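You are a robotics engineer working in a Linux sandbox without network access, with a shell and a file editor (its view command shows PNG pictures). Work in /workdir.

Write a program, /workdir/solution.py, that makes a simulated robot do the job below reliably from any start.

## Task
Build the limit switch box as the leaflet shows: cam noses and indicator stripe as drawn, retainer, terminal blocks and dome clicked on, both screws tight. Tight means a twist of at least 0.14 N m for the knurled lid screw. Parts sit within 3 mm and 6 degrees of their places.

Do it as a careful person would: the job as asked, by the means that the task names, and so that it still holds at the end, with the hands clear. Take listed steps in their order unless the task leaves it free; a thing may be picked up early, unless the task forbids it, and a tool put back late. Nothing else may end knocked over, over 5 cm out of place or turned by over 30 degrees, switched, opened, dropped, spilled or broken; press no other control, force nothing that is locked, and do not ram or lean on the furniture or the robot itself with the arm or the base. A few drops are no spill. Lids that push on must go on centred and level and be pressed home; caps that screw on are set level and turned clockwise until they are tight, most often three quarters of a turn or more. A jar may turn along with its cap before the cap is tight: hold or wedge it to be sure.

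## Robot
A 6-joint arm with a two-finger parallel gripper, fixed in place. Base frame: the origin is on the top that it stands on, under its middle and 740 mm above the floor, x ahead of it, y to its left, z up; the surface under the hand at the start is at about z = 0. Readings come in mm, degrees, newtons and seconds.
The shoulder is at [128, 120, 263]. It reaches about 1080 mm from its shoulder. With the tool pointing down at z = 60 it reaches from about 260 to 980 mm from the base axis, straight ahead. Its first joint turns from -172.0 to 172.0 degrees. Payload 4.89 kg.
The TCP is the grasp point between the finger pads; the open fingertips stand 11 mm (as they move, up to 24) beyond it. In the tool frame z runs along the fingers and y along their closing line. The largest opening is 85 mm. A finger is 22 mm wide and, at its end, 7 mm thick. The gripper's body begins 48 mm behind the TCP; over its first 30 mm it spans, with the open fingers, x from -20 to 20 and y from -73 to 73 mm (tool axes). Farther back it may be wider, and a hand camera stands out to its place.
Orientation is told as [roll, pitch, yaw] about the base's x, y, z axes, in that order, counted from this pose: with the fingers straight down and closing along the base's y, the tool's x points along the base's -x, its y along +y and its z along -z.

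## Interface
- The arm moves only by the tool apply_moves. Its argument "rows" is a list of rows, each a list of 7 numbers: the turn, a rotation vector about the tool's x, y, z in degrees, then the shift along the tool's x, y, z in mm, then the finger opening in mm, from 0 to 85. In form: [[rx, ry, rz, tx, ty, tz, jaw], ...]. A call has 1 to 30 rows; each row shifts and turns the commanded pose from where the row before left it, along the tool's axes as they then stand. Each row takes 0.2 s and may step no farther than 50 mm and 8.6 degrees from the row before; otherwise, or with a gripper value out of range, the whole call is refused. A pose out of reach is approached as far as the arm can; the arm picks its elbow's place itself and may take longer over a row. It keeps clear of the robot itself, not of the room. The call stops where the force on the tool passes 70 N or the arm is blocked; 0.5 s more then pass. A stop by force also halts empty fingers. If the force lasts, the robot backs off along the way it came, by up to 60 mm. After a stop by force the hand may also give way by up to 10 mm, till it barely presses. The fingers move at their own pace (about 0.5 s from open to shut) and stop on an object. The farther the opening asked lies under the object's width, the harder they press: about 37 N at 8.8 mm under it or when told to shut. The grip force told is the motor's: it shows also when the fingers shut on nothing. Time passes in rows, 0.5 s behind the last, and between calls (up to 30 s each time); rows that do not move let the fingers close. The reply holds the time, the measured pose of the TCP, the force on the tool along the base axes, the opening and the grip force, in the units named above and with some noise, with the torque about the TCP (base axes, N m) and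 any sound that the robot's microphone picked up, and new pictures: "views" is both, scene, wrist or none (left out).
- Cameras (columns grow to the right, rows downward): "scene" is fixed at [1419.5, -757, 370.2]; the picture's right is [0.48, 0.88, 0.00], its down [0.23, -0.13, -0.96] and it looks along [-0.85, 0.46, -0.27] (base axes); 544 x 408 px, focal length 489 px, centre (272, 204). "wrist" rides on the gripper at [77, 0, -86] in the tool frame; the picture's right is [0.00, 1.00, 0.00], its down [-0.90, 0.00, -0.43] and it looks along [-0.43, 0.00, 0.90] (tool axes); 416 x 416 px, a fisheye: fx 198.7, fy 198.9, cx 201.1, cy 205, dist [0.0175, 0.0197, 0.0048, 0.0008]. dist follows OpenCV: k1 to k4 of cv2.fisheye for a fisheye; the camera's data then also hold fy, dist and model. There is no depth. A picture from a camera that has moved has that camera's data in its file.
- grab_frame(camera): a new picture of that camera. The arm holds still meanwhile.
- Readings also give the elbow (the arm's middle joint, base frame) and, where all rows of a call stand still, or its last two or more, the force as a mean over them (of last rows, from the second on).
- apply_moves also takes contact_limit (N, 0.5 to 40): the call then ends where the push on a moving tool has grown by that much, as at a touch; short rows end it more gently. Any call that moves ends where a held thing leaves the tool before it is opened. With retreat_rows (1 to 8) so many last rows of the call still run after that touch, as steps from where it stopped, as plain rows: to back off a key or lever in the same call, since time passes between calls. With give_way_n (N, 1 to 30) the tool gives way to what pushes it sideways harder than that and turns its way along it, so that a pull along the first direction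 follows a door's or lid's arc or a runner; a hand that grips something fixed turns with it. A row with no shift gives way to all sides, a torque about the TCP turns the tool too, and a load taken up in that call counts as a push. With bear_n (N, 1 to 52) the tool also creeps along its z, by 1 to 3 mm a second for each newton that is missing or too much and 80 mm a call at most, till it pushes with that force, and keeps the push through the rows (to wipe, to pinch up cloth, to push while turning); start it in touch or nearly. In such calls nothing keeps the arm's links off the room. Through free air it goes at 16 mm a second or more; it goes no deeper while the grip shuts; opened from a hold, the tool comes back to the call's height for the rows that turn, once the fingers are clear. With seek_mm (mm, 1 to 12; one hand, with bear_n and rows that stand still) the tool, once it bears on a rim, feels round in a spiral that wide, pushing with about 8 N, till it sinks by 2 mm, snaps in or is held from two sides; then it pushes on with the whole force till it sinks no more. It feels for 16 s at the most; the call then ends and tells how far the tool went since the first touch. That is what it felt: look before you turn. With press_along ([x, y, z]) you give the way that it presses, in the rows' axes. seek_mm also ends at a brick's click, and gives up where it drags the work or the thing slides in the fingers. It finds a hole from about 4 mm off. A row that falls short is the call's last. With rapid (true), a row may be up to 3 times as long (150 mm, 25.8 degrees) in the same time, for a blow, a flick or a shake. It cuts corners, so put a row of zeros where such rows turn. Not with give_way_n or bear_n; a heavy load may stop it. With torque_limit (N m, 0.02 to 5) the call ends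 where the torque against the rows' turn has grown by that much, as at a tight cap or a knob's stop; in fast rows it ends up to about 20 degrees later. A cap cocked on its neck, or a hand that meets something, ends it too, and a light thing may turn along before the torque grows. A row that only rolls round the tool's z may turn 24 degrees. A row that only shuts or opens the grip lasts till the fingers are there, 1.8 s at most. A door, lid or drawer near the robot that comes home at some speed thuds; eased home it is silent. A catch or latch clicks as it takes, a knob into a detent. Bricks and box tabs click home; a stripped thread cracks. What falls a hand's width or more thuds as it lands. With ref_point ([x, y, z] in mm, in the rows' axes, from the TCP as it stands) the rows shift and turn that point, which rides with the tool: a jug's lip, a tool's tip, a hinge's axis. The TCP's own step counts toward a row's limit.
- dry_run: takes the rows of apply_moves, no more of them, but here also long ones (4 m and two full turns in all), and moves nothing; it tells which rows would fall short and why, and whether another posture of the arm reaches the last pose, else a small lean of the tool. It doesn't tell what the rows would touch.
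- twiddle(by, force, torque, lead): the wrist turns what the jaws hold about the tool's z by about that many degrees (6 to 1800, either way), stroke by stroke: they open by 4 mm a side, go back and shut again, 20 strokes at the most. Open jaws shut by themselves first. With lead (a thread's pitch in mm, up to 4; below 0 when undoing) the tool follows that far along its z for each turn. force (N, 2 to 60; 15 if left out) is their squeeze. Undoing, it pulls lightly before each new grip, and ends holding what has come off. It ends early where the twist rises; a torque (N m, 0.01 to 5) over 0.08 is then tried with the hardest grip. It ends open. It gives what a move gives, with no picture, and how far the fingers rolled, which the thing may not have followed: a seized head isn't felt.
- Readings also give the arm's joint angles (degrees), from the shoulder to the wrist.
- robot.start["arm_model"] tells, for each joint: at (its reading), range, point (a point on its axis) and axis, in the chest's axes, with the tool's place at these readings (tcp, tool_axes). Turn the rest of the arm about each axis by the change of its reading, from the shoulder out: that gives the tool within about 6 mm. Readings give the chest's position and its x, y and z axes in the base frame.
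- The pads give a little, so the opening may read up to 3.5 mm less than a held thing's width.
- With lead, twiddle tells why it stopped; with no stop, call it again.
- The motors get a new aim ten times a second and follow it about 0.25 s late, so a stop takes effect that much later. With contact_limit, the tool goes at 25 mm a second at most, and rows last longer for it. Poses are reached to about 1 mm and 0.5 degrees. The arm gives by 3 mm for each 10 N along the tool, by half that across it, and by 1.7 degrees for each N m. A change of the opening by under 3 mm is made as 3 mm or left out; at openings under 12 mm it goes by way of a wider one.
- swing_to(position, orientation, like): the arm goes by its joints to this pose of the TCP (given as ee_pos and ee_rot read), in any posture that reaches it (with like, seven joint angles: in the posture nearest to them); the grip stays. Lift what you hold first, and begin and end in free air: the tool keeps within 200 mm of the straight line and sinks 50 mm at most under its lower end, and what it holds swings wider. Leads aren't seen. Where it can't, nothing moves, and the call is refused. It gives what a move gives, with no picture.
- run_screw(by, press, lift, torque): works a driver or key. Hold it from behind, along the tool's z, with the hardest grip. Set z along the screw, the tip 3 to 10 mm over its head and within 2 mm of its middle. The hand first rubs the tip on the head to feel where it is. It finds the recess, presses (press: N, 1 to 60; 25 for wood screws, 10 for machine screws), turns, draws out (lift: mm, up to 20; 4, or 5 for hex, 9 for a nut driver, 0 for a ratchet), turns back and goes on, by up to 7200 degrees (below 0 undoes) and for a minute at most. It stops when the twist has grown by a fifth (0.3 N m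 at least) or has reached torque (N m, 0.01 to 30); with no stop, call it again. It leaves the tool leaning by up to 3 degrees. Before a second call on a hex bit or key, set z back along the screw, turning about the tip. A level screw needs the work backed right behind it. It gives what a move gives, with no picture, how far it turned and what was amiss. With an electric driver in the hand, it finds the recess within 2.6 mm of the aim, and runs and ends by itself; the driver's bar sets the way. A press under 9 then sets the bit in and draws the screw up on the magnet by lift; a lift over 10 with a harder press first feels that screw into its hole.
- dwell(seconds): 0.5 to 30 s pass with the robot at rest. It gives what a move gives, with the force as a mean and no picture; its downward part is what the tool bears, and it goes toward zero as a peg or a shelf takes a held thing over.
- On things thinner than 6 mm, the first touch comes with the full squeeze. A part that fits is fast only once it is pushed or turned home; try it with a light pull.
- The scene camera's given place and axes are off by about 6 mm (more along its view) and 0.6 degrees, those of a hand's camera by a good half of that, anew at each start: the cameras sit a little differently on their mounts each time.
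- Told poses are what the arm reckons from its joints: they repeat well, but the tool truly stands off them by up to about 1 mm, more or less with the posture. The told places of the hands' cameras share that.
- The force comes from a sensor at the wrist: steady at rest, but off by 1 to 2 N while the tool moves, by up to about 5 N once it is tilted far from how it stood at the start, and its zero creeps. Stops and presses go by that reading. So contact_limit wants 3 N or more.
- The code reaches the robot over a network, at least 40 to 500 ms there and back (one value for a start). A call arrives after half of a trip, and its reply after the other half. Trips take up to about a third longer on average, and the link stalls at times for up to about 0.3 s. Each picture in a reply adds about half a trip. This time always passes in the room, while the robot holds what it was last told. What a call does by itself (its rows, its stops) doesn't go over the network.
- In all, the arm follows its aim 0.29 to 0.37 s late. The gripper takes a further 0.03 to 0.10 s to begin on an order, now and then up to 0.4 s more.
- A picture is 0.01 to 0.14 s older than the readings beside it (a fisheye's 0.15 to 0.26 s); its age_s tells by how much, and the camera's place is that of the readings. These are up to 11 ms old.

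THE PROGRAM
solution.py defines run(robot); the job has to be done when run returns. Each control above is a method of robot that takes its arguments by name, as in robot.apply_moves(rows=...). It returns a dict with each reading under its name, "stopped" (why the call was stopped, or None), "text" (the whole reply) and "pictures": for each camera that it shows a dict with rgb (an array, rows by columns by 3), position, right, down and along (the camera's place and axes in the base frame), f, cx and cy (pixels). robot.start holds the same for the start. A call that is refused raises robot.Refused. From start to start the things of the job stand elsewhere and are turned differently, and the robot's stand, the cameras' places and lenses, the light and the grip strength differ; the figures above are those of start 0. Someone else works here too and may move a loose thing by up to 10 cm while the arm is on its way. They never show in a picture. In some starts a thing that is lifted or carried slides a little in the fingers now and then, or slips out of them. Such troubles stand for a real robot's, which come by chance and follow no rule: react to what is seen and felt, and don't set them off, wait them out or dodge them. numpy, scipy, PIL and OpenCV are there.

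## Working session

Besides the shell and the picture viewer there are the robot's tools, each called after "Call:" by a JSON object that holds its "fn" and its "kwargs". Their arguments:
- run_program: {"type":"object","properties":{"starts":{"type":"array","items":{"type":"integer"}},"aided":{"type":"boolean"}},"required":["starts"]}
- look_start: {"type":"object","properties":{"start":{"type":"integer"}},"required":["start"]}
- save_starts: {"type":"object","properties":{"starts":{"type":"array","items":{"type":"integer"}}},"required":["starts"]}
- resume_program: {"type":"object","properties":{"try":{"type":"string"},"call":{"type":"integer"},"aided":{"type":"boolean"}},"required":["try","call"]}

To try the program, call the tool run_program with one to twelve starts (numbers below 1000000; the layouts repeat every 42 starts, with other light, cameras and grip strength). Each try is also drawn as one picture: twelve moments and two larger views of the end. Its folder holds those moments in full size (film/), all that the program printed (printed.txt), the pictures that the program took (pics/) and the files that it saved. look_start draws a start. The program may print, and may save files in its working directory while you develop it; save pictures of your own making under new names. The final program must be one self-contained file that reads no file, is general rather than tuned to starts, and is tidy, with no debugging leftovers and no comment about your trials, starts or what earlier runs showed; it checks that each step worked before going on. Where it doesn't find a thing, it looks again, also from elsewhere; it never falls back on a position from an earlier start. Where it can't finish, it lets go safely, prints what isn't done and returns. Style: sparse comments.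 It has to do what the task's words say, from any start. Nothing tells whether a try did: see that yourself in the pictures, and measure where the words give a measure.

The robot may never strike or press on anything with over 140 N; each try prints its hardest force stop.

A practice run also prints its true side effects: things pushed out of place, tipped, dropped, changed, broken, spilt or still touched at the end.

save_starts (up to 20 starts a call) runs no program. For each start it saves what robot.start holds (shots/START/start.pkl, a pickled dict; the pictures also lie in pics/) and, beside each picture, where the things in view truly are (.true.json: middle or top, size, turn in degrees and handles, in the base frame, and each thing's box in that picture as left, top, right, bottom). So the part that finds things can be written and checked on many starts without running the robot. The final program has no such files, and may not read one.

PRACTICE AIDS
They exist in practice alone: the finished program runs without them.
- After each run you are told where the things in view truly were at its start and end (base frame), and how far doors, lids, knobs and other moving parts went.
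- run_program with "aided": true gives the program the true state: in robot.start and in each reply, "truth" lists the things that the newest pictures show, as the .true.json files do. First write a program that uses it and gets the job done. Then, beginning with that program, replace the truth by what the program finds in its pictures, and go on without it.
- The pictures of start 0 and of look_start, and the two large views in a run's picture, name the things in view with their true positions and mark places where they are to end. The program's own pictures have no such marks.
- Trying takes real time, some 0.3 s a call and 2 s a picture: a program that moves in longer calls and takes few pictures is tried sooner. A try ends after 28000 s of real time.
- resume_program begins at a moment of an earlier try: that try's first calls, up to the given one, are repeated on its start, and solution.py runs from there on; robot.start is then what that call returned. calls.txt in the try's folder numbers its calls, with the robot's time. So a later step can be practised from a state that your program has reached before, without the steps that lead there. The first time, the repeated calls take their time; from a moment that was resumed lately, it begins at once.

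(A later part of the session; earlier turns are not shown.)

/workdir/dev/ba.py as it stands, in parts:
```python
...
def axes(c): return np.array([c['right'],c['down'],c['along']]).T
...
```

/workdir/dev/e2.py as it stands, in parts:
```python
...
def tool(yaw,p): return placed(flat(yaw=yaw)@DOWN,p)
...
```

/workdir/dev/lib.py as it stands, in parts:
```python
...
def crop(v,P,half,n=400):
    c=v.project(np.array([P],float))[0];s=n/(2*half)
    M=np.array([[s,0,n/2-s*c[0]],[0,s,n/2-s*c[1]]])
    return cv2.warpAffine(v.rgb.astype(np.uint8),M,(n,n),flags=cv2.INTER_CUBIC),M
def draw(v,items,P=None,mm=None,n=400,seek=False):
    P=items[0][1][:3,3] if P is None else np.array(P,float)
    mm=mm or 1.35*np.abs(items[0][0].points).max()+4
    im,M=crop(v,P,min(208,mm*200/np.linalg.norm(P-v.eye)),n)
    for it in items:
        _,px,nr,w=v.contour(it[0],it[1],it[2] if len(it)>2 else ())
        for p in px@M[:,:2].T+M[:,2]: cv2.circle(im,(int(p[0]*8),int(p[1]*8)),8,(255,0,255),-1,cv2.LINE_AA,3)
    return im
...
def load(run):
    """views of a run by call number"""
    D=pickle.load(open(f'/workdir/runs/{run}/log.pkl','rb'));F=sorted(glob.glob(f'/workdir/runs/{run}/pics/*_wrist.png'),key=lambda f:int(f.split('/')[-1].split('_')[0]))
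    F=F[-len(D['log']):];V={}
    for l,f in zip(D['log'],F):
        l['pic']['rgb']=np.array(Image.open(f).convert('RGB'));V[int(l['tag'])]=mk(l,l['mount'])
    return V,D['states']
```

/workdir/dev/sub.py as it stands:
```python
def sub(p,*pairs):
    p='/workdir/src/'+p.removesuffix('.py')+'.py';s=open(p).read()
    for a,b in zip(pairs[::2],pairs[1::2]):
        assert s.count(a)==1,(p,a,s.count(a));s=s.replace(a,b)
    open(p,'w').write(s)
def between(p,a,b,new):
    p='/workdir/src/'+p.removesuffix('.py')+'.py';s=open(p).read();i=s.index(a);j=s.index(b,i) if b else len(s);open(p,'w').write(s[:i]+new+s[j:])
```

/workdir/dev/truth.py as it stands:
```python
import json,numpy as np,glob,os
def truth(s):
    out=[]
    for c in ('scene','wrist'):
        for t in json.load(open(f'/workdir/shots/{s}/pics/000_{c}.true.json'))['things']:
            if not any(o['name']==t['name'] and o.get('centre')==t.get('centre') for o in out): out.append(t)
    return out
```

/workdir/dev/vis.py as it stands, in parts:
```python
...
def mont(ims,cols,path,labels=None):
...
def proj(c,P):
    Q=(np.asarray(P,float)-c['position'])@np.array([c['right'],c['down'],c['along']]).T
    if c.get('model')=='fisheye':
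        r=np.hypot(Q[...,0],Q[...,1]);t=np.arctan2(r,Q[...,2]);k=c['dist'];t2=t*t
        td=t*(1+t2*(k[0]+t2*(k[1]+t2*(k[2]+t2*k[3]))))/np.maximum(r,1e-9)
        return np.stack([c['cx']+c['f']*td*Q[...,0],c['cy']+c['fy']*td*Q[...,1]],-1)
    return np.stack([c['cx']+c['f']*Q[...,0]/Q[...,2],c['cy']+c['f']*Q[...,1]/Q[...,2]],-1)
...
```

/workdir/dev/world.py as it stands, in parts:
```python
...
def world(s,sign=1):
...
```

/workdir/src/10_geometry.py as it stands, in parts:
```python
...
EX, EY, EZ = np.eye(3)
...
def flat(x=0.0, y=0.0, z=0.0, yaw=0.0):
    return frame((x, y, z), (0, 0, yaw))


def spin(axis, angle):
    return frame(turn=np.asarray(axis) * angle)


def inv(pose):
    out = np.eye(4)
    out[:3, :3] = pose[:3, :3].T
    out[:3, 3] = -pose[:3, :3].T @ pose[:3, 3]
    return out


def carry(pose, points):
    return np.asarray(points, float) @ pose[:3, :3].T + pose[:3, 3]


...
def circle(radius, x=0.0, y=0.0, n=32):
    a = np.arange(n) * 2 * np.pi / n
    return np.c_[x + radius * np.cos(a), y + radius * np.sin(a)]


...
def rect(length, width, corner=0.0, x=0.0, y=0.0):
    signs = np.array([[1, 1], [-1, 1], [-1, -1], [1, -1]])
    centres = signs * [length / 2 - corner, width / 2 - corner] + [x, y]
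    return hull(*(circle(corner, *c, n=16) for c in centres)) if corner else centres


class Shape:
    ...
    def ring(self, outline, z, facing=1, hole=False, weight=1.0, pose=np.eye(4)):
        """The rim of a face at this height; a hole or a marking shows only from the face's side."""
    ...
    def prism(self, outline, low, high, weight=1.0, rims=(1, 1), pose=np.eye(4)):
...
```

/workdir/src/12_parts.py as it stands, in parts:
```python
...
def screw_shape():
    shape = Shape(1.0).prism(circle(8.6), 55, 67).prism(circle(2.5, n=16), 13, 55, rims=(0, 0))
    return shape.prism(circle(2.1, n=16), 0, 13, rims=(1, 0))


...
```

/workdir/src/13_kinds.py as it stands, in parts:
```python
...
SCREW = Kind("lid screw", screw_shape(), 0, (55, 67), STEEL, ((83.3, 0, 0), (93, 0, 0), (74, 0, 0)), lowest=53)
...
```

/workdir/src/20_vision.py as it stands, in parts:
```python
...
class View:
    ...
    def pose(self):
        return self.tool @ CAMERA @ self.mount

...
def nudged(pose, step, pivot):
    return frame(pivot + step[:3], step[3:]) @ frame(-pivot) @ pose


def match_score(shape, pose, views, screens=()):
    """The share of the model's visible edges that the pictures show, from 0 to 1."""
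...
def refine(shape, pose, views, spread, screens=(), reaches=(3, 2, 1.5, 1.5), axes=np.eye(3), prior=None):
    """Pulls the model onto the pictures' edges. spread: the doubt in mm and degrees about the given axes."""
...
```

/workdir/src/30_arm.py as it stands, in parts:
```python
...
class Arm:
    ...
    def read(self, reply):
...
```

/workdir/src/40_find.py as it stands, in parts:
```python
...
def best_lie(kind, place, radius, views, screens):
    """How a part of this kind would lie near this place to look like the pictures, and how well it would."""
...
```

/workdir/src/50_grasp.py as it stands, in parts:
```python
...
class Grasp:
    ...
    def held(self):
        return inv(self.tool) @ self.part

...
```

View /workdir/v/a.jpg

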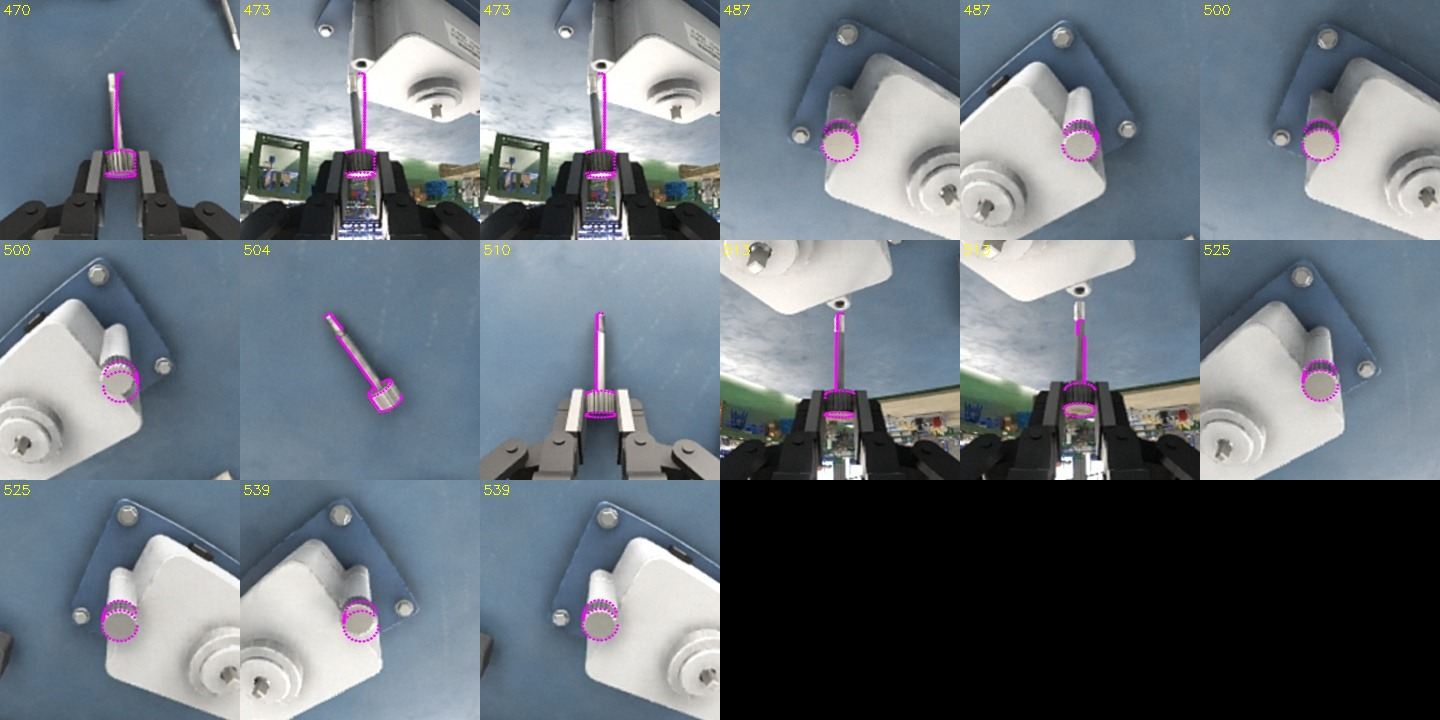

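```bash
cd /workdir && grep -E 'stopped' runs/019_start9/trace.txt | grep -v ': touch' | cut -c1-420; grep -n -i -E 'stop' runs/019_start9/calls.txt | tail -5 | cut -c1-300; ls runs/019_start9; tail -5 runs/019_start9/printed.txt; grep -E 'stopped' runs/018_start9/trace.txt | grep -v ': touch' | cut -c1-420
```

```text
476 apply_m {bear_n:10, seek_mm:3, n:3, j:0} t=978.0 p=[512.4, 10.5, 106.6] r=[-1.0, -45.3, -15.1] F=[0.44, -2.54, 3.19] T=[0.01, -0.26, 0.04] o=17.2 g=38.1 the tool went since the first touch: [-1.5, -0.9, -50.8] | stopped in row 3: it sank and bears again, or is held from two sides; the commanded pose is now the measured one
492 twiddle {by:1080, force:15, torque:0.2, lead:0.8} t=1107.5 p=[529.4, 5.3, 105.0] r=[0.1, 0.0, -14.2] F=[1.05, 0.27, -1.1] T=[-0.02, 0.11, 0.0] o=26.0 g=0.1 fingers rolled: 440.0 | strokes: 5 | stopped: the twist at the wrist rose to the torque asked for
494 twiddle {by:1080, force:15, torque:0.2, lead:0.8} t=1118.3 p=[529.5, 5.3, 105.0] r=[0.0, 0.0, -13.7] F=[-0.06, -1.16, -0.93] T=[0.2, -0.03, -0.01] o=26.0 g=0.0 fingers rolled: 0.0 | strokes: 2 | stopped: the twist at the wrist rose to the torque asked for
530 twiddle {by:1080, force:15, torque:0.2, lead:0.8} t=1303.2 p=[631.0, 107.3, 104.7] r=[-0.7, -0.8, -27.5] F=[0.0, -0.37, -1.09] T=[0.03, 0.0, -0.02] o=26.0 g=0.0 fingers rolled: 447.0 | strokes: 5 | stopped: the twist at the wrist rose to the torque asked for
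532 twiddle {by:1080, force:15, torque:0.2, lead:0.8} t=1314.1 p=[631.0, 107.1, 104.8] r=[-0.4, -0.8, -29.3] F=[0.51, 0.11, -1.28] T=[-0.01, 0.02, 0.0] o=26.0 g=0.1 fingers rolled: 0.0 | strokes: 2 | stopped: the twist at the wrist rose to the torque asked for
calls.txt
film
film.png
log.pkl
pics
printed.txt
solution.py
trace.txt
calls 611 pics 54 real 591 cpu 65 done 17 mishaps 0
209 apply_m {bear_n:10, seek_mm:3, n:3, j:0} t=425.9 p=[551.6, 27.8, 69.2] r=[0.0, -0.2, 45.2] F=[1.47, 0.18, 4.78] T=[0.04, 0.01, 0.02] o=34.1 g=37.7 the tool went since the first touch: [0.5, -0.4, 0.0] | stopped in row 3: it sank and bears again, or is held from two sides; the commanded pose is now the measured one
```

```bash
cd /workdir && cat runs/019_start9/printed.txt | head; sed -n '470,476p' runs/019_start9/calls.txt | cut -c1-200; sed -n '/^42[0-9] /p;/^43[0-9] /p;/^44[0-6] /p' runs/019_start9/trace.txt | cut -c1-230; grep -c . runs/019_start9/trace.txt
```

```text
calls 611 pics 54 real 591 cpu 65 done 17 mishaps 0
470 957.7 s grab_frame
471 959.5 s apply_moves
472 964.1 s apply_moves
473 964.1 s grab_frame
474 965.7 s apply_moves
475 967.0 s apply_moves
476 978.0 s apply_moves
422 pic 0
423 apply_m {n:8, j:85} t=862.1 p=[449.5, 103.1, 114.5] r=[0.2, -14.6, -140.1] F=[0.42, -0.15, -1.02] T=[-0.07, 0.11, 0.04] o=85.1 g=0.0 
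424 apply_m {n:4, j:85} t=863.6 p=[449.7, 104.9, 107.1] r=[0.2, -15.1, -140.1] F=[-0.03, 0.29, -0.06] T=[-0.08, -0.02, 0.04] o=85.1 g=0.0 
425 pic 1
426 apply_m {n:19, j:85} t=868.2 p=[511.4, 115.7, 107.5] r=[0.0, -14.8, -20.1] F=[0.35, -0.79, -0.98] T=[0.13, -0.04, 0.04] o=85.1 g=0.1 
427 pic 2
428 apply_m {n:8, j:62} t=871.4 p=[478.7, 127.3, 107.5] r=[0.0, 0.1, -0.1] F=[0.39, -0.2, -1.04] T=[0.0, 0.05, 0.01] o=62.5 g=0.1 
429 pic 3
430 apply_m {n:4, j:62} t=873.1 p=[477.7, 127.7, 95.3] r=[0.0, 0.0, -0.1] F=[0.43, -0.23, -0.48] T=[0.03, 0.01, 0.01] o=62.5 g=0.1 
431 apply_m {contact_limit:6, n:8, j:62} t=875.4 p=[478.1, 126.8, 67.0] r=[0.0, 0.1, -0.1] F=[0.36, -0.2, -1.11] T=[-0.01, 0.03, 0.0] o=62.5 g=0.0 
432 apply_m {n:3, j:0} t=876.9 p=[477.8, 126.8, 67.1] r=[0.0, 0.1, -0.1] F=[0.05, 0.11, -0.47] T=[-0.1, 0.1, 0.04] o=46.9 g=37.7 
433 pic 4
434 apply_m {n:5, j:0} t=878.7 p=[478.2, 127.3, 107.3] r=[0.0, 0.1, -0.1] F=[0.13, -0.46, -4.12] T=[0.06, 0.02, 0.0] o=46.9 g=37.9 
435 apply_m {n:10, j:0} t=881.4 p=[580.3, 57.3, 141.6] r=[-0.1, 0.1, 12.2] F=[0.51, -0.28, -4.14] T=[0.02, -0.03, 0.0] o=46.9 g=37.8 
436 pic 5
437 apply_m {n:4, j:0} t=883.2 p=[580.5, 56.5, 136.7] r=[-0.1, 0.1, 12.2] F=[0.63, -1.06, -4.21] T=[0.17, 0.11, 0.01] o=46.9 g=37.6 
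438 apply_m {contact_limit:5, n:10, j:0} t=886.0 p=[580.5, 56.5, 101.2] r=[-0.1, 0.1, 12.2] F=[-0.2, 0.6, -2.7] T=[-0.06, -0.01, 0.02] o=46.9 g=37.2 stopped in row 10: touch
439 apply_m {bear_n:8, n:8, j:0} t=888.2 p=[580.5, 56.4, 101.2] r=[0.0, 0.1, 12.3] F=[-2.45, 0.41, 4.58] T=[-0.04, 0.07, 0.07] o=46.9 g=37.3 
440 apply_m {bear_n:2, n:5, j:0} t=889.9 p=[580.4, 56.5, 101.2] r=[-0.1, 0.1, 12.1] F=[-0.61, 0.41, -0.5] T=[-0.07, -0.05, 0.01] o=46.9 g=38.0 
441 apply_m {n:3, j:53} t=891.4 p=[580.4, 56.5, 101.1] r=[-0.1, 0.1, 12.1] F=[0.2, 0.11, -0.24] T=[0.0, 0.0, 0.02] o=53.7 g=0.1 
442 apply_m {n:6, j:53} t=893.2 p=[580.6, 56.9, 158.0] r=[-0.1, 0.1, 12.2] F=[0.24, -0.13, -1.42] T=[0.0, 0.07, 0.0] o=53.7 g=0.1 
443 apply_m {n:7, j:85} t=895.8 p=[613.4, 68.7, 141.8] r=[0.0, -14.7, 20.1] F=[0.86, -0.46, -1.06] T=[0.02, 0.07, 0.01] o=85.1 g=0.1 
444 pic 6
445 apply_m {n:19, j:85} t=900.4 p=[552.1, 78.9, 142.1] r=[0.0, -15.3, 139.9] F=[1.16, 0.17, -0.81] T=[0.02, 0.2, 0.02] o=85.1 g=0.1 
446 pic 7
271
```

```bash
cd /workdir && cat dev/world.py dev/t_plan.py dev/t_map.py dev/sk.py; cat src/40_find.py
```

```text
from truth import truth
LP={s:p[0] for s,p in pickle.load(open('/workdir/dev/leaflets.pkl','rb')).items()}
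for s,(x,y,w) in {3:(602,-89,4),7:(451,-134,-5),8:(582,-118,-2),13:(693,11,-46),25:(765,18,-53),28:(491,-81,3),41:(504,-167,-2),34:(378,-141,7)}.items(): LP[s]=flat(x,y,0,w)
NAMES={'shaft bush':BUSH,'cam shaft':SHAFT,'red cam':RED_CAM,'cam spacer':SPACER,'green cam':GREEN_CAM,'microswitch':SWITCH,'switch insulator':INSULATOR,'switch box lid':LID,'indicator drum':DRUM,'switch retainer':RETAINER,'grey terminal block':GREY_BLOCK,'blue terminal block':BLUE_BLOCK,'yellow terminal block':YELLOW_BLOCK,'knurled lid screw':SCREW,'clear dome':DOME}
def world(s,sign=1):
    T=truth(s);sh=[t for t in T if t['name']=='cam shaft'][0];S=flat(*sh['centre'][:2],0,sh['yaw']);H=S@flat(-165,-115)
    b=Bench(None);b.box=Thing(HOUSING,H,fixed=True);b.stand=Thing(STAND,S,fixed=True);b.things=[b.box,b.stand]
    L=LP[s];d=inv(H)@L
    b.leaflet=L if abs(d[1,3]-235)<60 and abs(yaw_of(d))<15 else H@flat(-40,230)
    for t in T:
        k=NAMES[t['name']];P=flat(yaw=t['yaw']-(k is SCREW)*(90+180*(t['tilt']>90)))@spin(EX,sign*t['tilt']);P[:3,3]=t['centre']-carry(P,k.shape.middle)
        if t['tilt']==0: P[2,3]=t['foot_top_z'][0]
        if k is SCREW: P[2,3]+=8.6-carry(P,(0,0,61))[2]
        b.things.append(Thing(k.shape,P,k))
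    return b
exec(open('/workdir/dev/lib.py').read());exec(open('/workdir/dev/world.py').read())
def homes(b):
    o=hull(np.array([t.middle[:2] for t in b.things])).astype(np.float32);P=places_within(b.box.pose,1100,700,15)*[1,1,0]
    return P[[cv2.pointPolygonTest(o,tuple(p[:2]),False)>0 for p in P]]
for s in map(int,sys.argv[1:]):
    t0=time.time();b=world(s);out=[];
    while np.linalg.norm((carry(b.leaflet@BOARD,(-210,305,0))-SHOULDER)[:2])<245: b.leaflet=b.leaflet@flat(5)
    P=homes(b);d=inv(b.box.pose)@b.leaflet
    for step in STEPS:
        th=next((t for t in b.things if t.kind is step.kind and not t.fixed),None)
        if th is None: continue
        room=b.room(th);g=fitting_grasp(step,th.pose,b.box.pose,room);rho=round(np.linalg.norm((th.middle-SHOULDER)[:2]))
        if g is None:
            g=staging_grasp(th.kind,th.pose,room);leaf=''
            if g is None:
                L=b.leaflet;b.leaflet=None;room=b.room(th);b.leaflet=L;leaf='LEAF '
                g=fitting_grasp(step,th.pose,b.box.pose,room) or staging_grasp(th.kind,th.pose,room)
            if g is None: out.append(f'NONE {th.kind.name} {rho}')
            else:
                sp=next(free_spots(th.kind,g,room,P),None);lean=tilt_of(g.tool@DOWN)
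                route=room.route(raised(g.tool,40),raised(sp,30),hand_points(g.opening)) is not None if sp is not None else None
                if leaf or g.cost>(290 if 'block' in th.kind.name or th.kind is SCREW else 50) or not route: out.append(f"{leaf}{th.kind.name[:8]} r{rho} c{g.cost:.0f} l{lean:.0f}>{g.end_lean:.0f}"+('' if route else f' ROUTE {route}'))
        else:
            end=seat_for(step,b.box.pose,g.held,room)@inv(g.held)
            if room.route(raised(g.tool,40),raised(end,step.entry+5),hand_points(g.opening)) is None: out.append(f'NOROUTE {th.kind.name}')
            if 0: out.append(f'({th.kind.name[:8]} c{g.cost:.0f})')
        th.pose=b.box.pose@step.seat;th.fixed=True
    print(s,f'{time.time()-t0:.0f}s',' | '.join(out),flush=True)
exec(open('/workdir/dev/lib.py').read());exec(open('/workdir/dev/world.py').read())
ims=[];lab=[]
for s in map(int,sys.argv[1:]):
    b=world(s);im=np.zeros((400,500,3),np.uint8);A=inv(b.box.pose);px=lambda P:np.round(carry(A,P)[:,:2]*[.4,-.4]+[270,240]).astype(np.int32)
    for t in b.things:
        for cs in t.shape.corners: cv2.polylines(im,[px(np.c_[hull(carry(t.pose,cs)[:,:2]),np.zeros(len(hull(carry(t.pose,cs)[:,:2])))])],True,(255,255,0))
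    L=b.leaflet
    for col in ((255,255,255),(0,255,0)):
        cv2.polylines(im,[px(carry(L,np.c_[rect(420,190,y=95),np.zeros(4)])),px(carry(L,[(-210,152,0),(210,152,0)]))],True,col)
        while np.linalg.norm((carry(L@BOARD,(-210,305,0))-SHOULDER)[:2])<245: L=L@flat(5)
    for r in (218,920): cv2.polylines(im,[px(np.c_[circle(r,60,n=90),np.zeros(90)])],True,(255,80,80))
    cv2.polylines(im,[px(np.c_[rect(280,356,x=13,y=-41),np.zeros(4)])],True,(120,120,255))
    ims.append(im);lab.append(s)
mont(ims,3,'v/a.jpg',lab)
"""sk.py RUN from to: montage of sketches"""
import sys,pickle,cv2,numpy as np
sys.path.insert(0,'/workdir/dev');from vis import mont
S=pickle.load(open(f'/workdir/runs/{sys.argv[1]}/log.pkl','rb'))['sketch'];r=list(map(int,sys.argv[2:]))
S=[s for s in S if any(a<=s[0]<=b for a,b in zip(r[::2],r[1::2]))]
mont([cv2.imdecode(np.frombuffer(s[1],np.uint8),1)[...,::-1] for s in S],6,'/workdir/v/a.jpg',[s[0] for s in S])


# ---------------------------------------------------------------- finding the large things

def tones(rgb):
    """Lightness, and how much greener and bluer than red a colour is, on a log scale."""
    red, green, blue = np.moveaxis(np.log(rgb + 14), -1, 0)
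    return np.stack([(red + green + blue) / 3, green - red, blue - red], -1)


def table_tint(views):
    """The table's colour under this light: it is the bluest large thing in view."""
    seen = np.vstack([tones(cv2.blur(view.rgb, (5, 5)))[view.clear & (view.rgb.max(2) < 253)] for view in views])
    seen = seen[(seen[:, 0] > 4.3) & (seen[:, 2] > seen[:, 1] + 0.03)]
    return np.median(seen[seen[:, 2] > 0.7 * np.percentile(seen[:, 2], 85)], axis=0) * [0, 1, 1]


def open_view(view, things=()):
    """The pixels in which neither the robot nor any of these things hides the table."""
    hidden = view.silhouette(ROBOT_BODY, np.eye(4), 2).astype(np.uint8)
    for link, radius in zip(posture(view.tool[None])[3][0, :17], LINK_RADII):
        hidden |= view.ball(link, radius + 15)
    for shape, pose in things:
        hidden |= view.silhouette(shape, pose, 2)
    return view.clear & (hidden == 0)


def blueness(colours, tint):
    """1 where the tones are the table's, 0 where they are not."""
    _, green, blue = np.moveaxis(colours - tint, -1, 0)
    return np.clip(np.minimum((blue + 0.6 * tint[2]) / 0.06, (0.2 - np.abs(green)) / 0.05), 0, 1)


def paleness(view, tint):
    """1 where the picture is white or grey, -1 where it shows the table, and a little under 0 for other colours."""
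    colours = tones(view.smooth)
    light, green, blue = np.moveaxis(colours - tint, -1, 0)
    pale = np.min([(-0.2 - blue) / 0.06, (0.4 * blue - green) / 0.04, (blue + 0.75) / 0.1, light / 0.2 - 20], axis=0)
    return np.clip(pale, -0.2 - 0.8 * blueness(colours, tint), 1).astype(np.float32)


def leaflet_scores(guesses, views, maps, margin):
    """For rows of x, y and yaw: how pale the pictures are within the leaflet's outline and not around it."""
    across, up = np.linspace(-210 + margin, 210 - margin, 5), np.linspace(margin, 305 - margin, 4)
    within = np.vstack([carry(BOARD, [(x, y, 0) for x in across for y in up]), [(x, 190 - margin, 0) for x in across]])
    rim = [(x, 305 + margin, 0) for x in across] + [(s * (210 + margin), y, 0) for s in (1, -1) for y in up]
    around = np.vstack([carry(BOARD, rim), [(x, y, 0) for x in across for y in (-margin, 190 + margin)]])
    points = np.vstack([within, around])
    sign = np.repeat([1, -1], [len(within), len(around)])
    poses = np.tile(np.eye(4), (len(guesses), 1, 1))
    poses[:, :3, :3] = Rotation.from_rotvec(guesses[:, 2:] * EZ, degrees=True).as_matrix()
    poses[:, :2, 3] = guesses[:, :2]
    world = points @ poses[:, :3, :3].transpose(0, 2, 1) + poses[:, None, :3, 3]
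    total = 0
    for view, pale in zip(views, maps):
        values = sample(pale, view.project(world)) * sign
        # The foot hides the surroundings of the board, and the board those of the foot.
        eye = ((view.eye - poses[:, :3, 3])[:, None] @ poses[:, :3, :3])
        hidden = np.zeros(values.shape, bool)
        for plane, depth in ((BOARD, 305), (np.eye(4), 190)):
            start, end = carry(inv(plane), eye), carry(inv(plane), points)
            hit = start + (end - start) * (start[..., 2:] / (start[..., 2:] - end[:, 2:] + 1e-6))
            hidden |= (np.abs(hit[..., 0]) < 210) & (np.abs(hit[..., 1] - depth / 2) < depth / 2)
        total += (values * ((sign > 0) | ~hidden)).sum(1)
    return total


def best_apart(guesses, scores, count, spacing):
    """The best rows of x, y and yaw that differ from each other by the spacing."""
    chosen, left = [], guesses[np.argsort(-scores)]
    while len(left) and len(chosen) < count:
        chosen.append(left[0])
        left = left[(np.abs(np.c_[left[:, :2] - left[0, :2], wrap(left[:, 2] - left[0, 2])]) > spacing).any(1)]
    return np.array(chosen)


def find_leaflet(views, tint):
    """The leaflet's pose, and a score that is over 0.5 where it is plain to see."""
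    pale = [paleness(view, tint) * open_view(view) for view in views]
    guesses = np.array(list(itertools.product(range(100, 1000, 45), range(-900, 800, 45), range(0, 360, 15))), float)
    step = np.array([45, 45, 15])
    for blur, margin, count in ((6, 45, 24), (4, 25, 10), (2, 12, 5), (1, 6, 3)):
        maps = [cv2.GaussianBlur(image, (0, 0), blur) for image in pale]
        chosen = best_apart(guesses, leaflet_scores(guesses, views, maps, margin), count, step * 1.5)
        step = step / 2.5
        guesses = (chosen[:, None] + np.array(list(itertools.product(range(-3, 4), repeat=3))) * step).reshape(-1, 3)
    fits = []
    for (x, y, yaw), fill in zip(chosen, leaflet_scores(chosen, views, maps, margin) / len(views)):
        pose = refine(LEAFLET, flat(x, y, 0, yaw), views, np.array([10, 10, 0.1, 0, 0, 3]), reaches=(5, 4, 3, 2, 2))
        fits.append((pose, match_score(LEAFLET, pose, views) * np.clip(fill / 15, 0, 1)))
    return max(fits, key=lambda fit: fit[1])


# ---------------------------------------------------------------- the table seen from above

GROUND_CELL = 2.5
GROUND = np.dstack(np.meshgrid(np.arange(-100, 1200, GROUND_CELL), np.arange(-1100, 900, GROUND_CELL), 6.0))


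def sight(eye, points):
    """How well a camera shows these places on the table: 1 when straight down from 400 mm."""
    distance = np.linalg.norm(eye - points, axis=-1)
    steep = (eye[2] - points[..., 2]) / distance
    return np.minimum((steep * 400 / distance) ** 2, 1.5) * (steep > 0.5)


def from_above(views, images, things):
    """The mean of the views' images at each place of the table, and how well that place was seen."""
    total, seen = 0, np.zeros(GROUND.shape[:2])
    for view, image in zip(views, images):
        pixels = view.project(GROUND)
        weight = sight(view.eye, GROUND) * (sample(open_view(view, things).astype(np.float32), pixels) > 0.99)
        total = total + sample(image.astype(np.float32), pixels).reshape(*weight.shape, -1) * weight[..., None]
        seen += weight
    return total / (seen[..., None] + 0.01), seen


def patches(mask):
    count, labels = cv2.connectedComponents(mask.astype(np.uint8))
    return [labels == label for label in range(1, count)]


def pale_patches(views, tint, things):
    """The poses of large, pale, oblong patches, with x along their length."""
    pale = from_above(views, [paleness(view, tint) for view in views], things)[0][..., 0]
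    found = []
    for patch in patches(cv2.morphologyEx((pale > 0.4).astype(np.uint8), cv2.MORPH_OPEN, np.ones((7, 7)))):
        middle, size, angle = cv2.minAreaRect(GROUND[patch][:, :2].astype(np.float32))
        rim = pale[(widened(patch.astype(np.uint8), 12) > 0) & ~patch]
        if 100 < max(size) < 230 and 22 < min(size) < 150 and (rim < -0.5).mean() > 0.15:
            found.append(flat(*middle, 0, angle + 90 * (size[1] > size[0])))
    return found


def contrast(view, tint, things):
    """Per pixel: the tones less those of the surroundings, how far they stand out, and whether that is the table."""
    size = int(8000 / view.eye[2]) * 2 + 1
    shown = open_view(view, things)[..., None].astype(np.float32)
    spread = cv2.blur(np.dstack([view.rgb * shown, shown]), (2 * size,) * 2)
    filled = np.where(shown > 0, view.rgb, spread[..., :3] / (spread[..., 3:] + 1e-4))
    ground = tones(cv2.medianBlur(filled.astype(np.uint8), size).astype(np.float32))
    difference = tones(view.smooth) - ground
    # Shadows darken the table without changing its hue.
    weighted = difference * [2.5, 6, 6]
    weighted[..., 0] *= np.where(weighted[..., 0] < 0, 0.4, 1)
    return np.dstack([difference, np.minimum(np.linalg.norm(weighted, axis=2), 1), blueness(ground, tint)])


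def small_spots(views, tint, things):
    """The outline and colour of each small thing on the table, and how well each place was seen."""
    image, seen = from_above(views, [contrast(view, tint, things) for view in views], things)
    found = []
    for patch in patches(cv2.morphologyEx((image[..., 3] > 0.62).astype(np.uint8), cv2.MORPH_OPEN, np.ones((3, 3)))):
        if 18 < patch.sum() < 1200 and image[patch, 4].mean() > 0.5:
            outline, difference = hull(GROUND[patch][:, :2]), image[patch, :3]
            size = np.linalg.norm(difference, axis=1)
            colour = difference[size > np.percentile(size, 60)].mean(0)
            if np.ptp(outline, axis=0).max() < 170 and (np.linalg.norm(colour[1:]) > 0.18 or colour[0] < -0.5):
                found.append((outline, colour))
    return found, seen


def colour_of(shape, pose, views):
    """The tones of a thing in close pictures, less those of the table around it."""
    differences = []
    for view in views:
        mask = view.silhouette(shape, pose).astype(np.uint8)
        within = (cv2.erode(mask, np.ones((3, 3))) > 0) & view.clear
        around = (widened(mask, 28) > widened(mask, 14)) & view.clear
        if within.any() and around.any():
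            colours = tones(view.smooth)
            ground = colours[around]
            ground = np.median(ground[ground[:, 2] >= np.median(ground[:, 2])], axis=0)
            differences.append(np.median(colours[within], axis=0) - ground)
    return np.mean(differences, axis=0) if differences else np.zeros(3)


FREE = np.array([2, 2, 3, 5, 5, 5])


def best_lie(kind, place, radius, views, screens):
    """How a part of this kind would lie near this place to look like the pictures, and how well it would."""
    fits = []
    for rank, turn in enumerate(kind.rests):
        poses = [frame(place) @ pose for pose in kind.resting(turn)]
        pose, score = locate(kind.shape, poses, views, radius, screens, keep=4)
        fits.append((pose, score - 0.03 * (rank > 0)))
    pose, score = max(fits, key=lambda fit: fit[1])
    # It may lie askew on something else.
    askew = refine(kind.shape, pose, views, FREE, screens, reaches=(5, 4, 3, 2, 1.5))
    askew_score = match_score(kind.shape, askew, views, screens) - (0.02 if kind is SCREW else 0.12)
    return (askew, askew_score) if askew_score > score else (pose, score)
```

```bash
cd /workdir && python3 dev/t_map.py 1 2 4 6 7 11 12 20 30 34 40 41
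```

```text
(no output)
```

View /workdir/v/a.jpg

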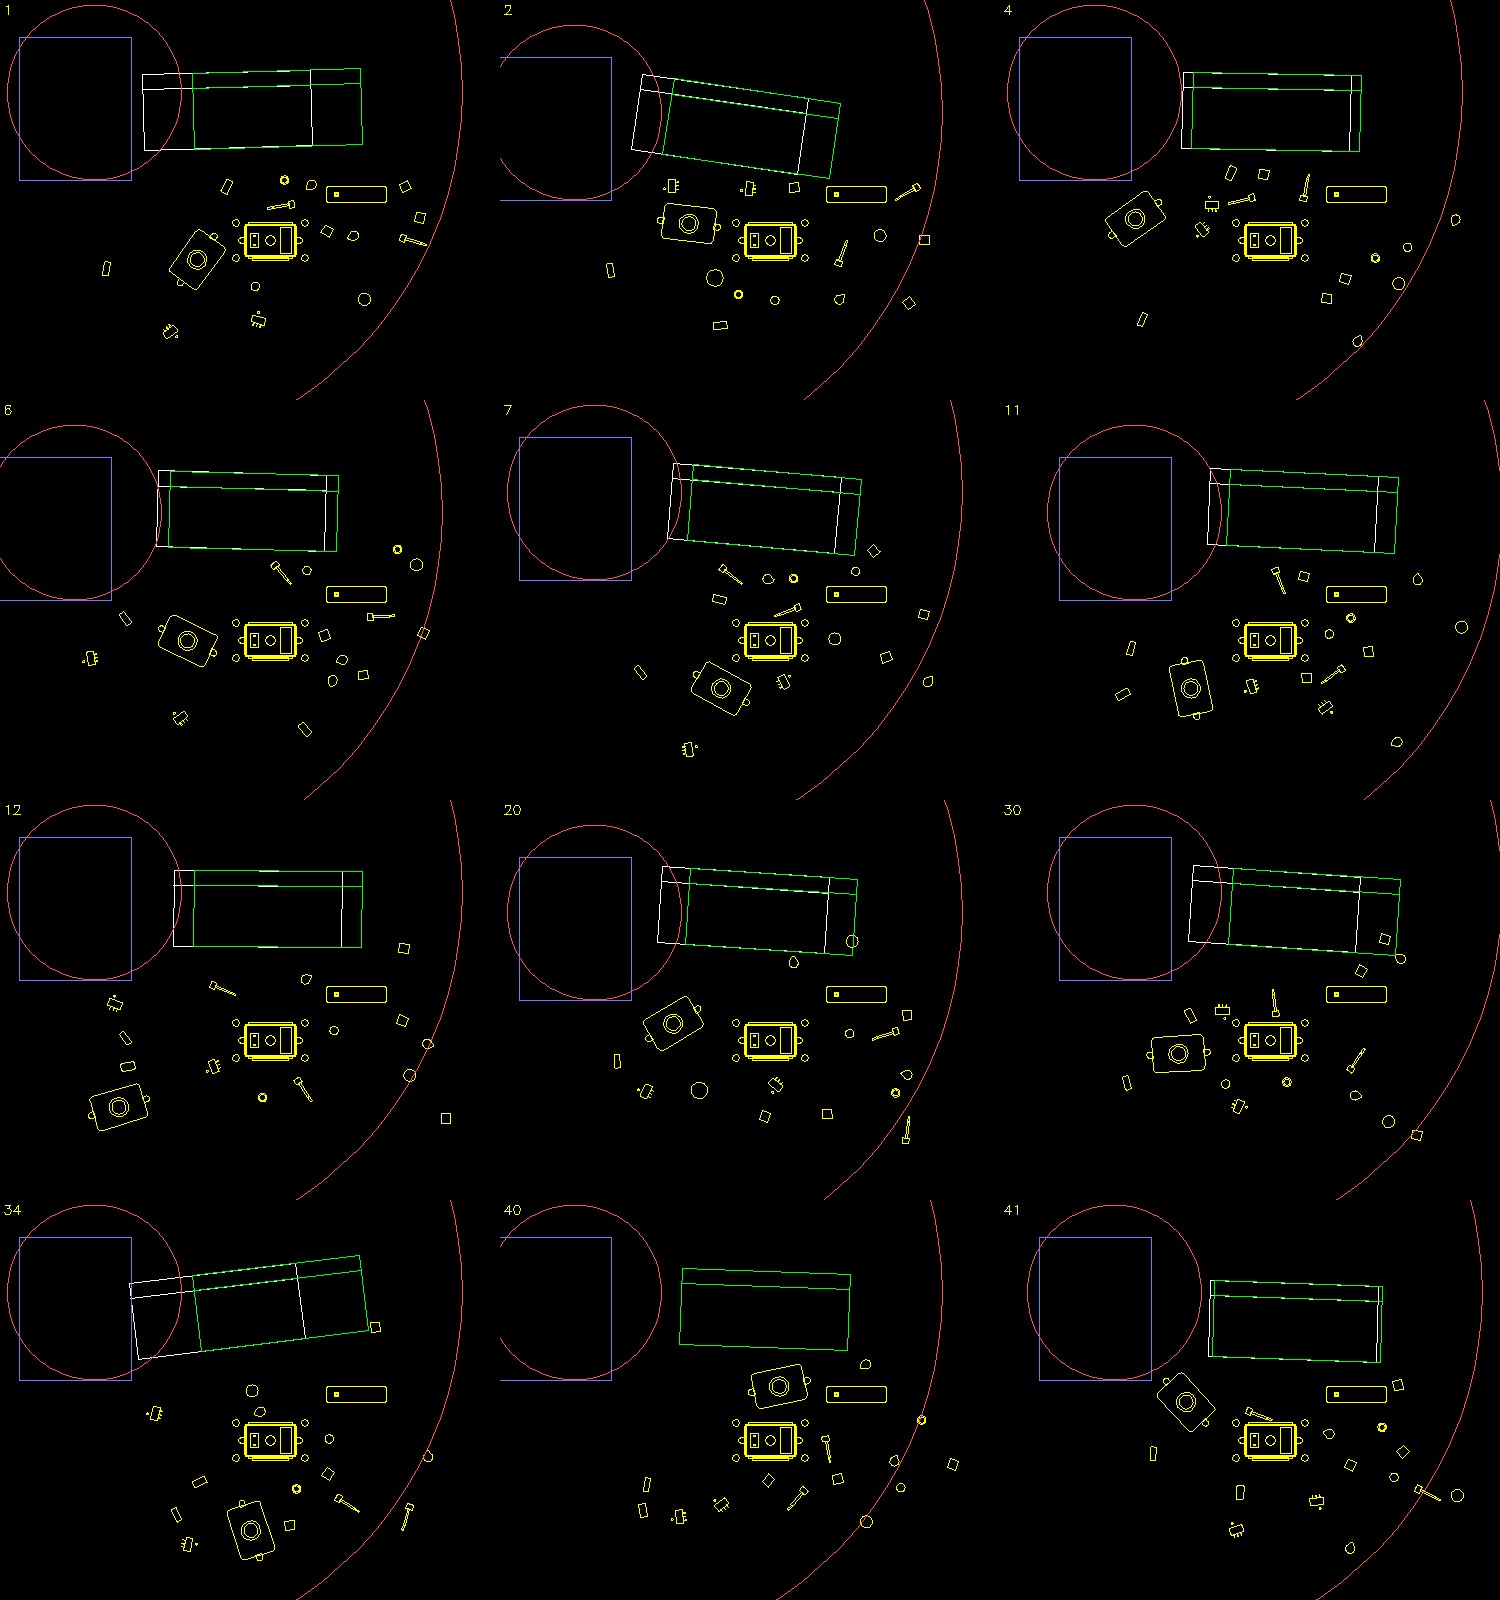

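```bash
cd /workdir && cat > /tmp/a.py <<'E'
exec(open('/workdir/dev/lib.py').read());exec(open('/workdir/dev/world.py').read())
from vis import proj
ims=[];lab=[]
for s in (1,2,7,20,30,34):
    b=world(s);c=dict(pickle.load(open(f'shots/{s}/start.pkl','rb'))['pictures']['scene']);c={k:np.array(v) if isinstance(v,list) else v for k,v in c.items()}
    im=c['rgb'].copy()
    for L,col in ((b.leaflet,(255,0,255)),(b.leaflet@flat(200,60),(0,255,0))):
        cv2.polylines(im,[proj(c,carry(L,np.c_[rect(420,190,y=95),np.zeros(4)])).astype(np.int32)],True,col)
    ims.append(im);lab.append(s)
mont(ims,3,'v/a.jpg',lab)
E
python3 /tmp/a.py
```

```text
(no output)
```

View /workdir/v/a.jpg

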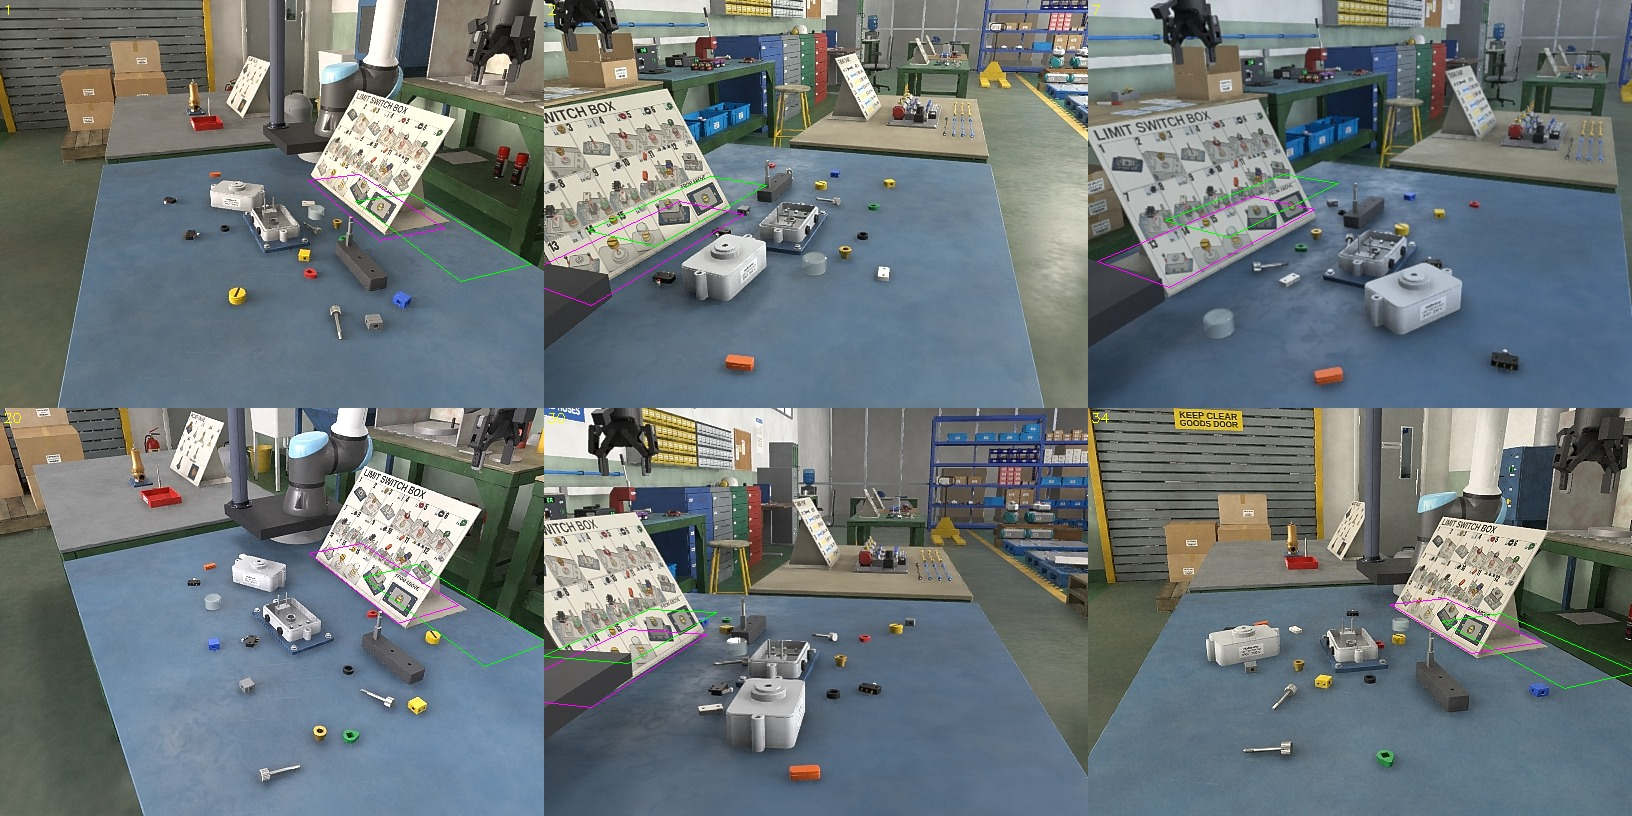

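```bash
cd /workdir && cat > /tmp/a.py <<'E'
exec(open('/workdir/dev/lib.py').read())
V,S=load('019_start9')
ims=[]
for c in (470,473,510,513):
    v=V[c];im,_=crop(v,carry(v.tool,(20,0,38)),62,520);ims.append(im[:,110:410])
v=V[502];ims.append(crop(v,(752,155,6),62,520)[0])
cv2.imwrite('v/a.jpg',np.hstack(ims)[...,::-1])
E
python3 /tmp/a.py
```

```text
(no output)
```

View /workdir/v/a.jpg

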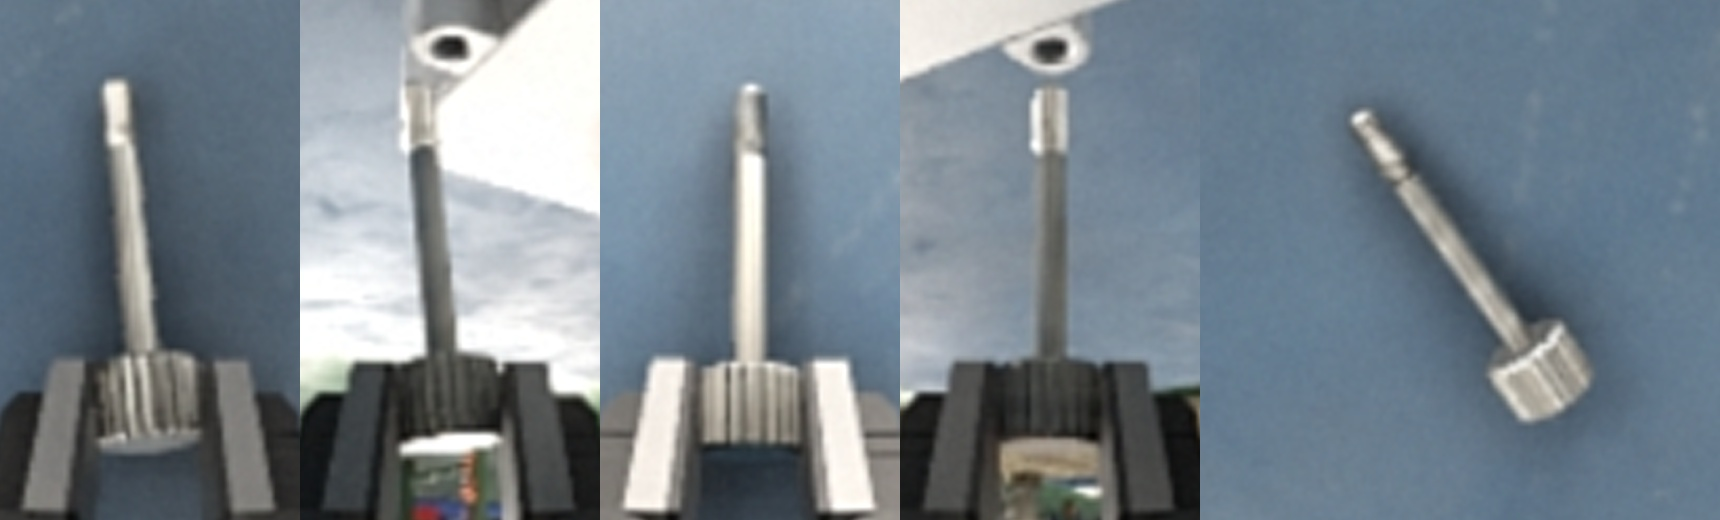

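```bash
cd /workdir && cat > /tmp/e.py <<'E'
exec(open('/workdir/dev/sub.py').read())
sub('12_parts',"""    return shape.prism(circle(2.1, n=16), 0, 13, rims=(1, 0))""","""    return shape.prism(circle(2.45, n=16), 0, 13, rims=(4, 0)).ring(circle(2.55, n=16), 13, -1, weight=2.5)""")
E
python3 /tmp/e.py; cat > /tmp/a.py <<'E'
exec(open('/workdir/dev/lib.py').read())
V,S=load('019_start9')
sh=SCREW.shape;ims=[]
for cs,c1,c2,place in (((462,464,466),470,473,(781.8,26.5,0)),((502,504,506),510,513,(752,155,0))):
    vs=[V[c] for c in cs];pose,sc=best_lie(SCREW,np.array(place),20,vs,[]);print(pose[:3,3],sc)
    v=V[c1];piv=carry(pose,(0,0,61));axes=(v.tool@spin(EY,40))[:3,:3]
    G=[nudged(pose,np.r_[0,0,0,0,0,a],piv) for a in np.arange(-7.5,7.6,1.5)]
    F=[refine(sh,g,[v],np.array([0.6,0.3,0.1,0.1,0.1,2]),axes=axes) for g in G];sc=[match_score(sh,f,[v]) for f in F];print(np.array(sc))
    best=F[np.argmax(sc)];held=inv(v.tool)@best;ims.append(draw(v,[(sh,best)],P=carry(best,(0,0,33)),mm=42))
    v=V[c2];ex=v.tool@held;axes=v.tool[:3,:3];piv=carry(ex,(0,0,61))
    firm=refine(sh,ex,[v],np.array([0.15,0.3,0.05,0.1,0.1,1]),reaches=(2,1.5),axes=axes);print('firm',match_score(sh,firm,[v]),carry(inv(v.tool)@firm,(0,0,0))-held[:3,3])
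    ims.append(draw(v,[(sh,firm)],P=carry(firm,(0,0,33)),mm=42))
    print(np.array([match_score(sh,nudged(firm,np.r_[0,0,0,axes[:,1]*a],piv),[v]) for a in range(-24,25,2)]))
mont(ims,4,'v/a.jpg')
E
python3 /tmp/a.py
```

```text
[750.51  37.65   1.54] 0.6119813460981707
[0.47 0.57 0.56 0.43 0.26 0.31 0.25 0.23 0.21 0.2  0.2 ]
firm 0.6329067565402727 [0.2  0.21 0.04]
[0.4  0.42 0.48 0.53 0.47 0.5  0.54 0.54 0.56 0.6  0.67 0.73 0.63 0.63 0.57 0.56 0.51 0.46 0.5  0.51 0.52 0.51 0.49 0.43 0.38]
[781.8  140.1    2.63] 0.5788306746656777
[0.21 0.22 0.3  0.42 0.53 0.51 0.45 0.39 0.27 0.21 0.19]
firm 0.43974178224646615 [-0.11  0.08  0.01]
[0.52 0.52 0.56 0.53 0.47 0.46 0.48 0.5  0.51 0.5  0.5  0.53 0.44 0.38 0.44 0.39 0.4  0.36 0.33 0.32 0.35 0.4  0.32 0.26 0.29]
```

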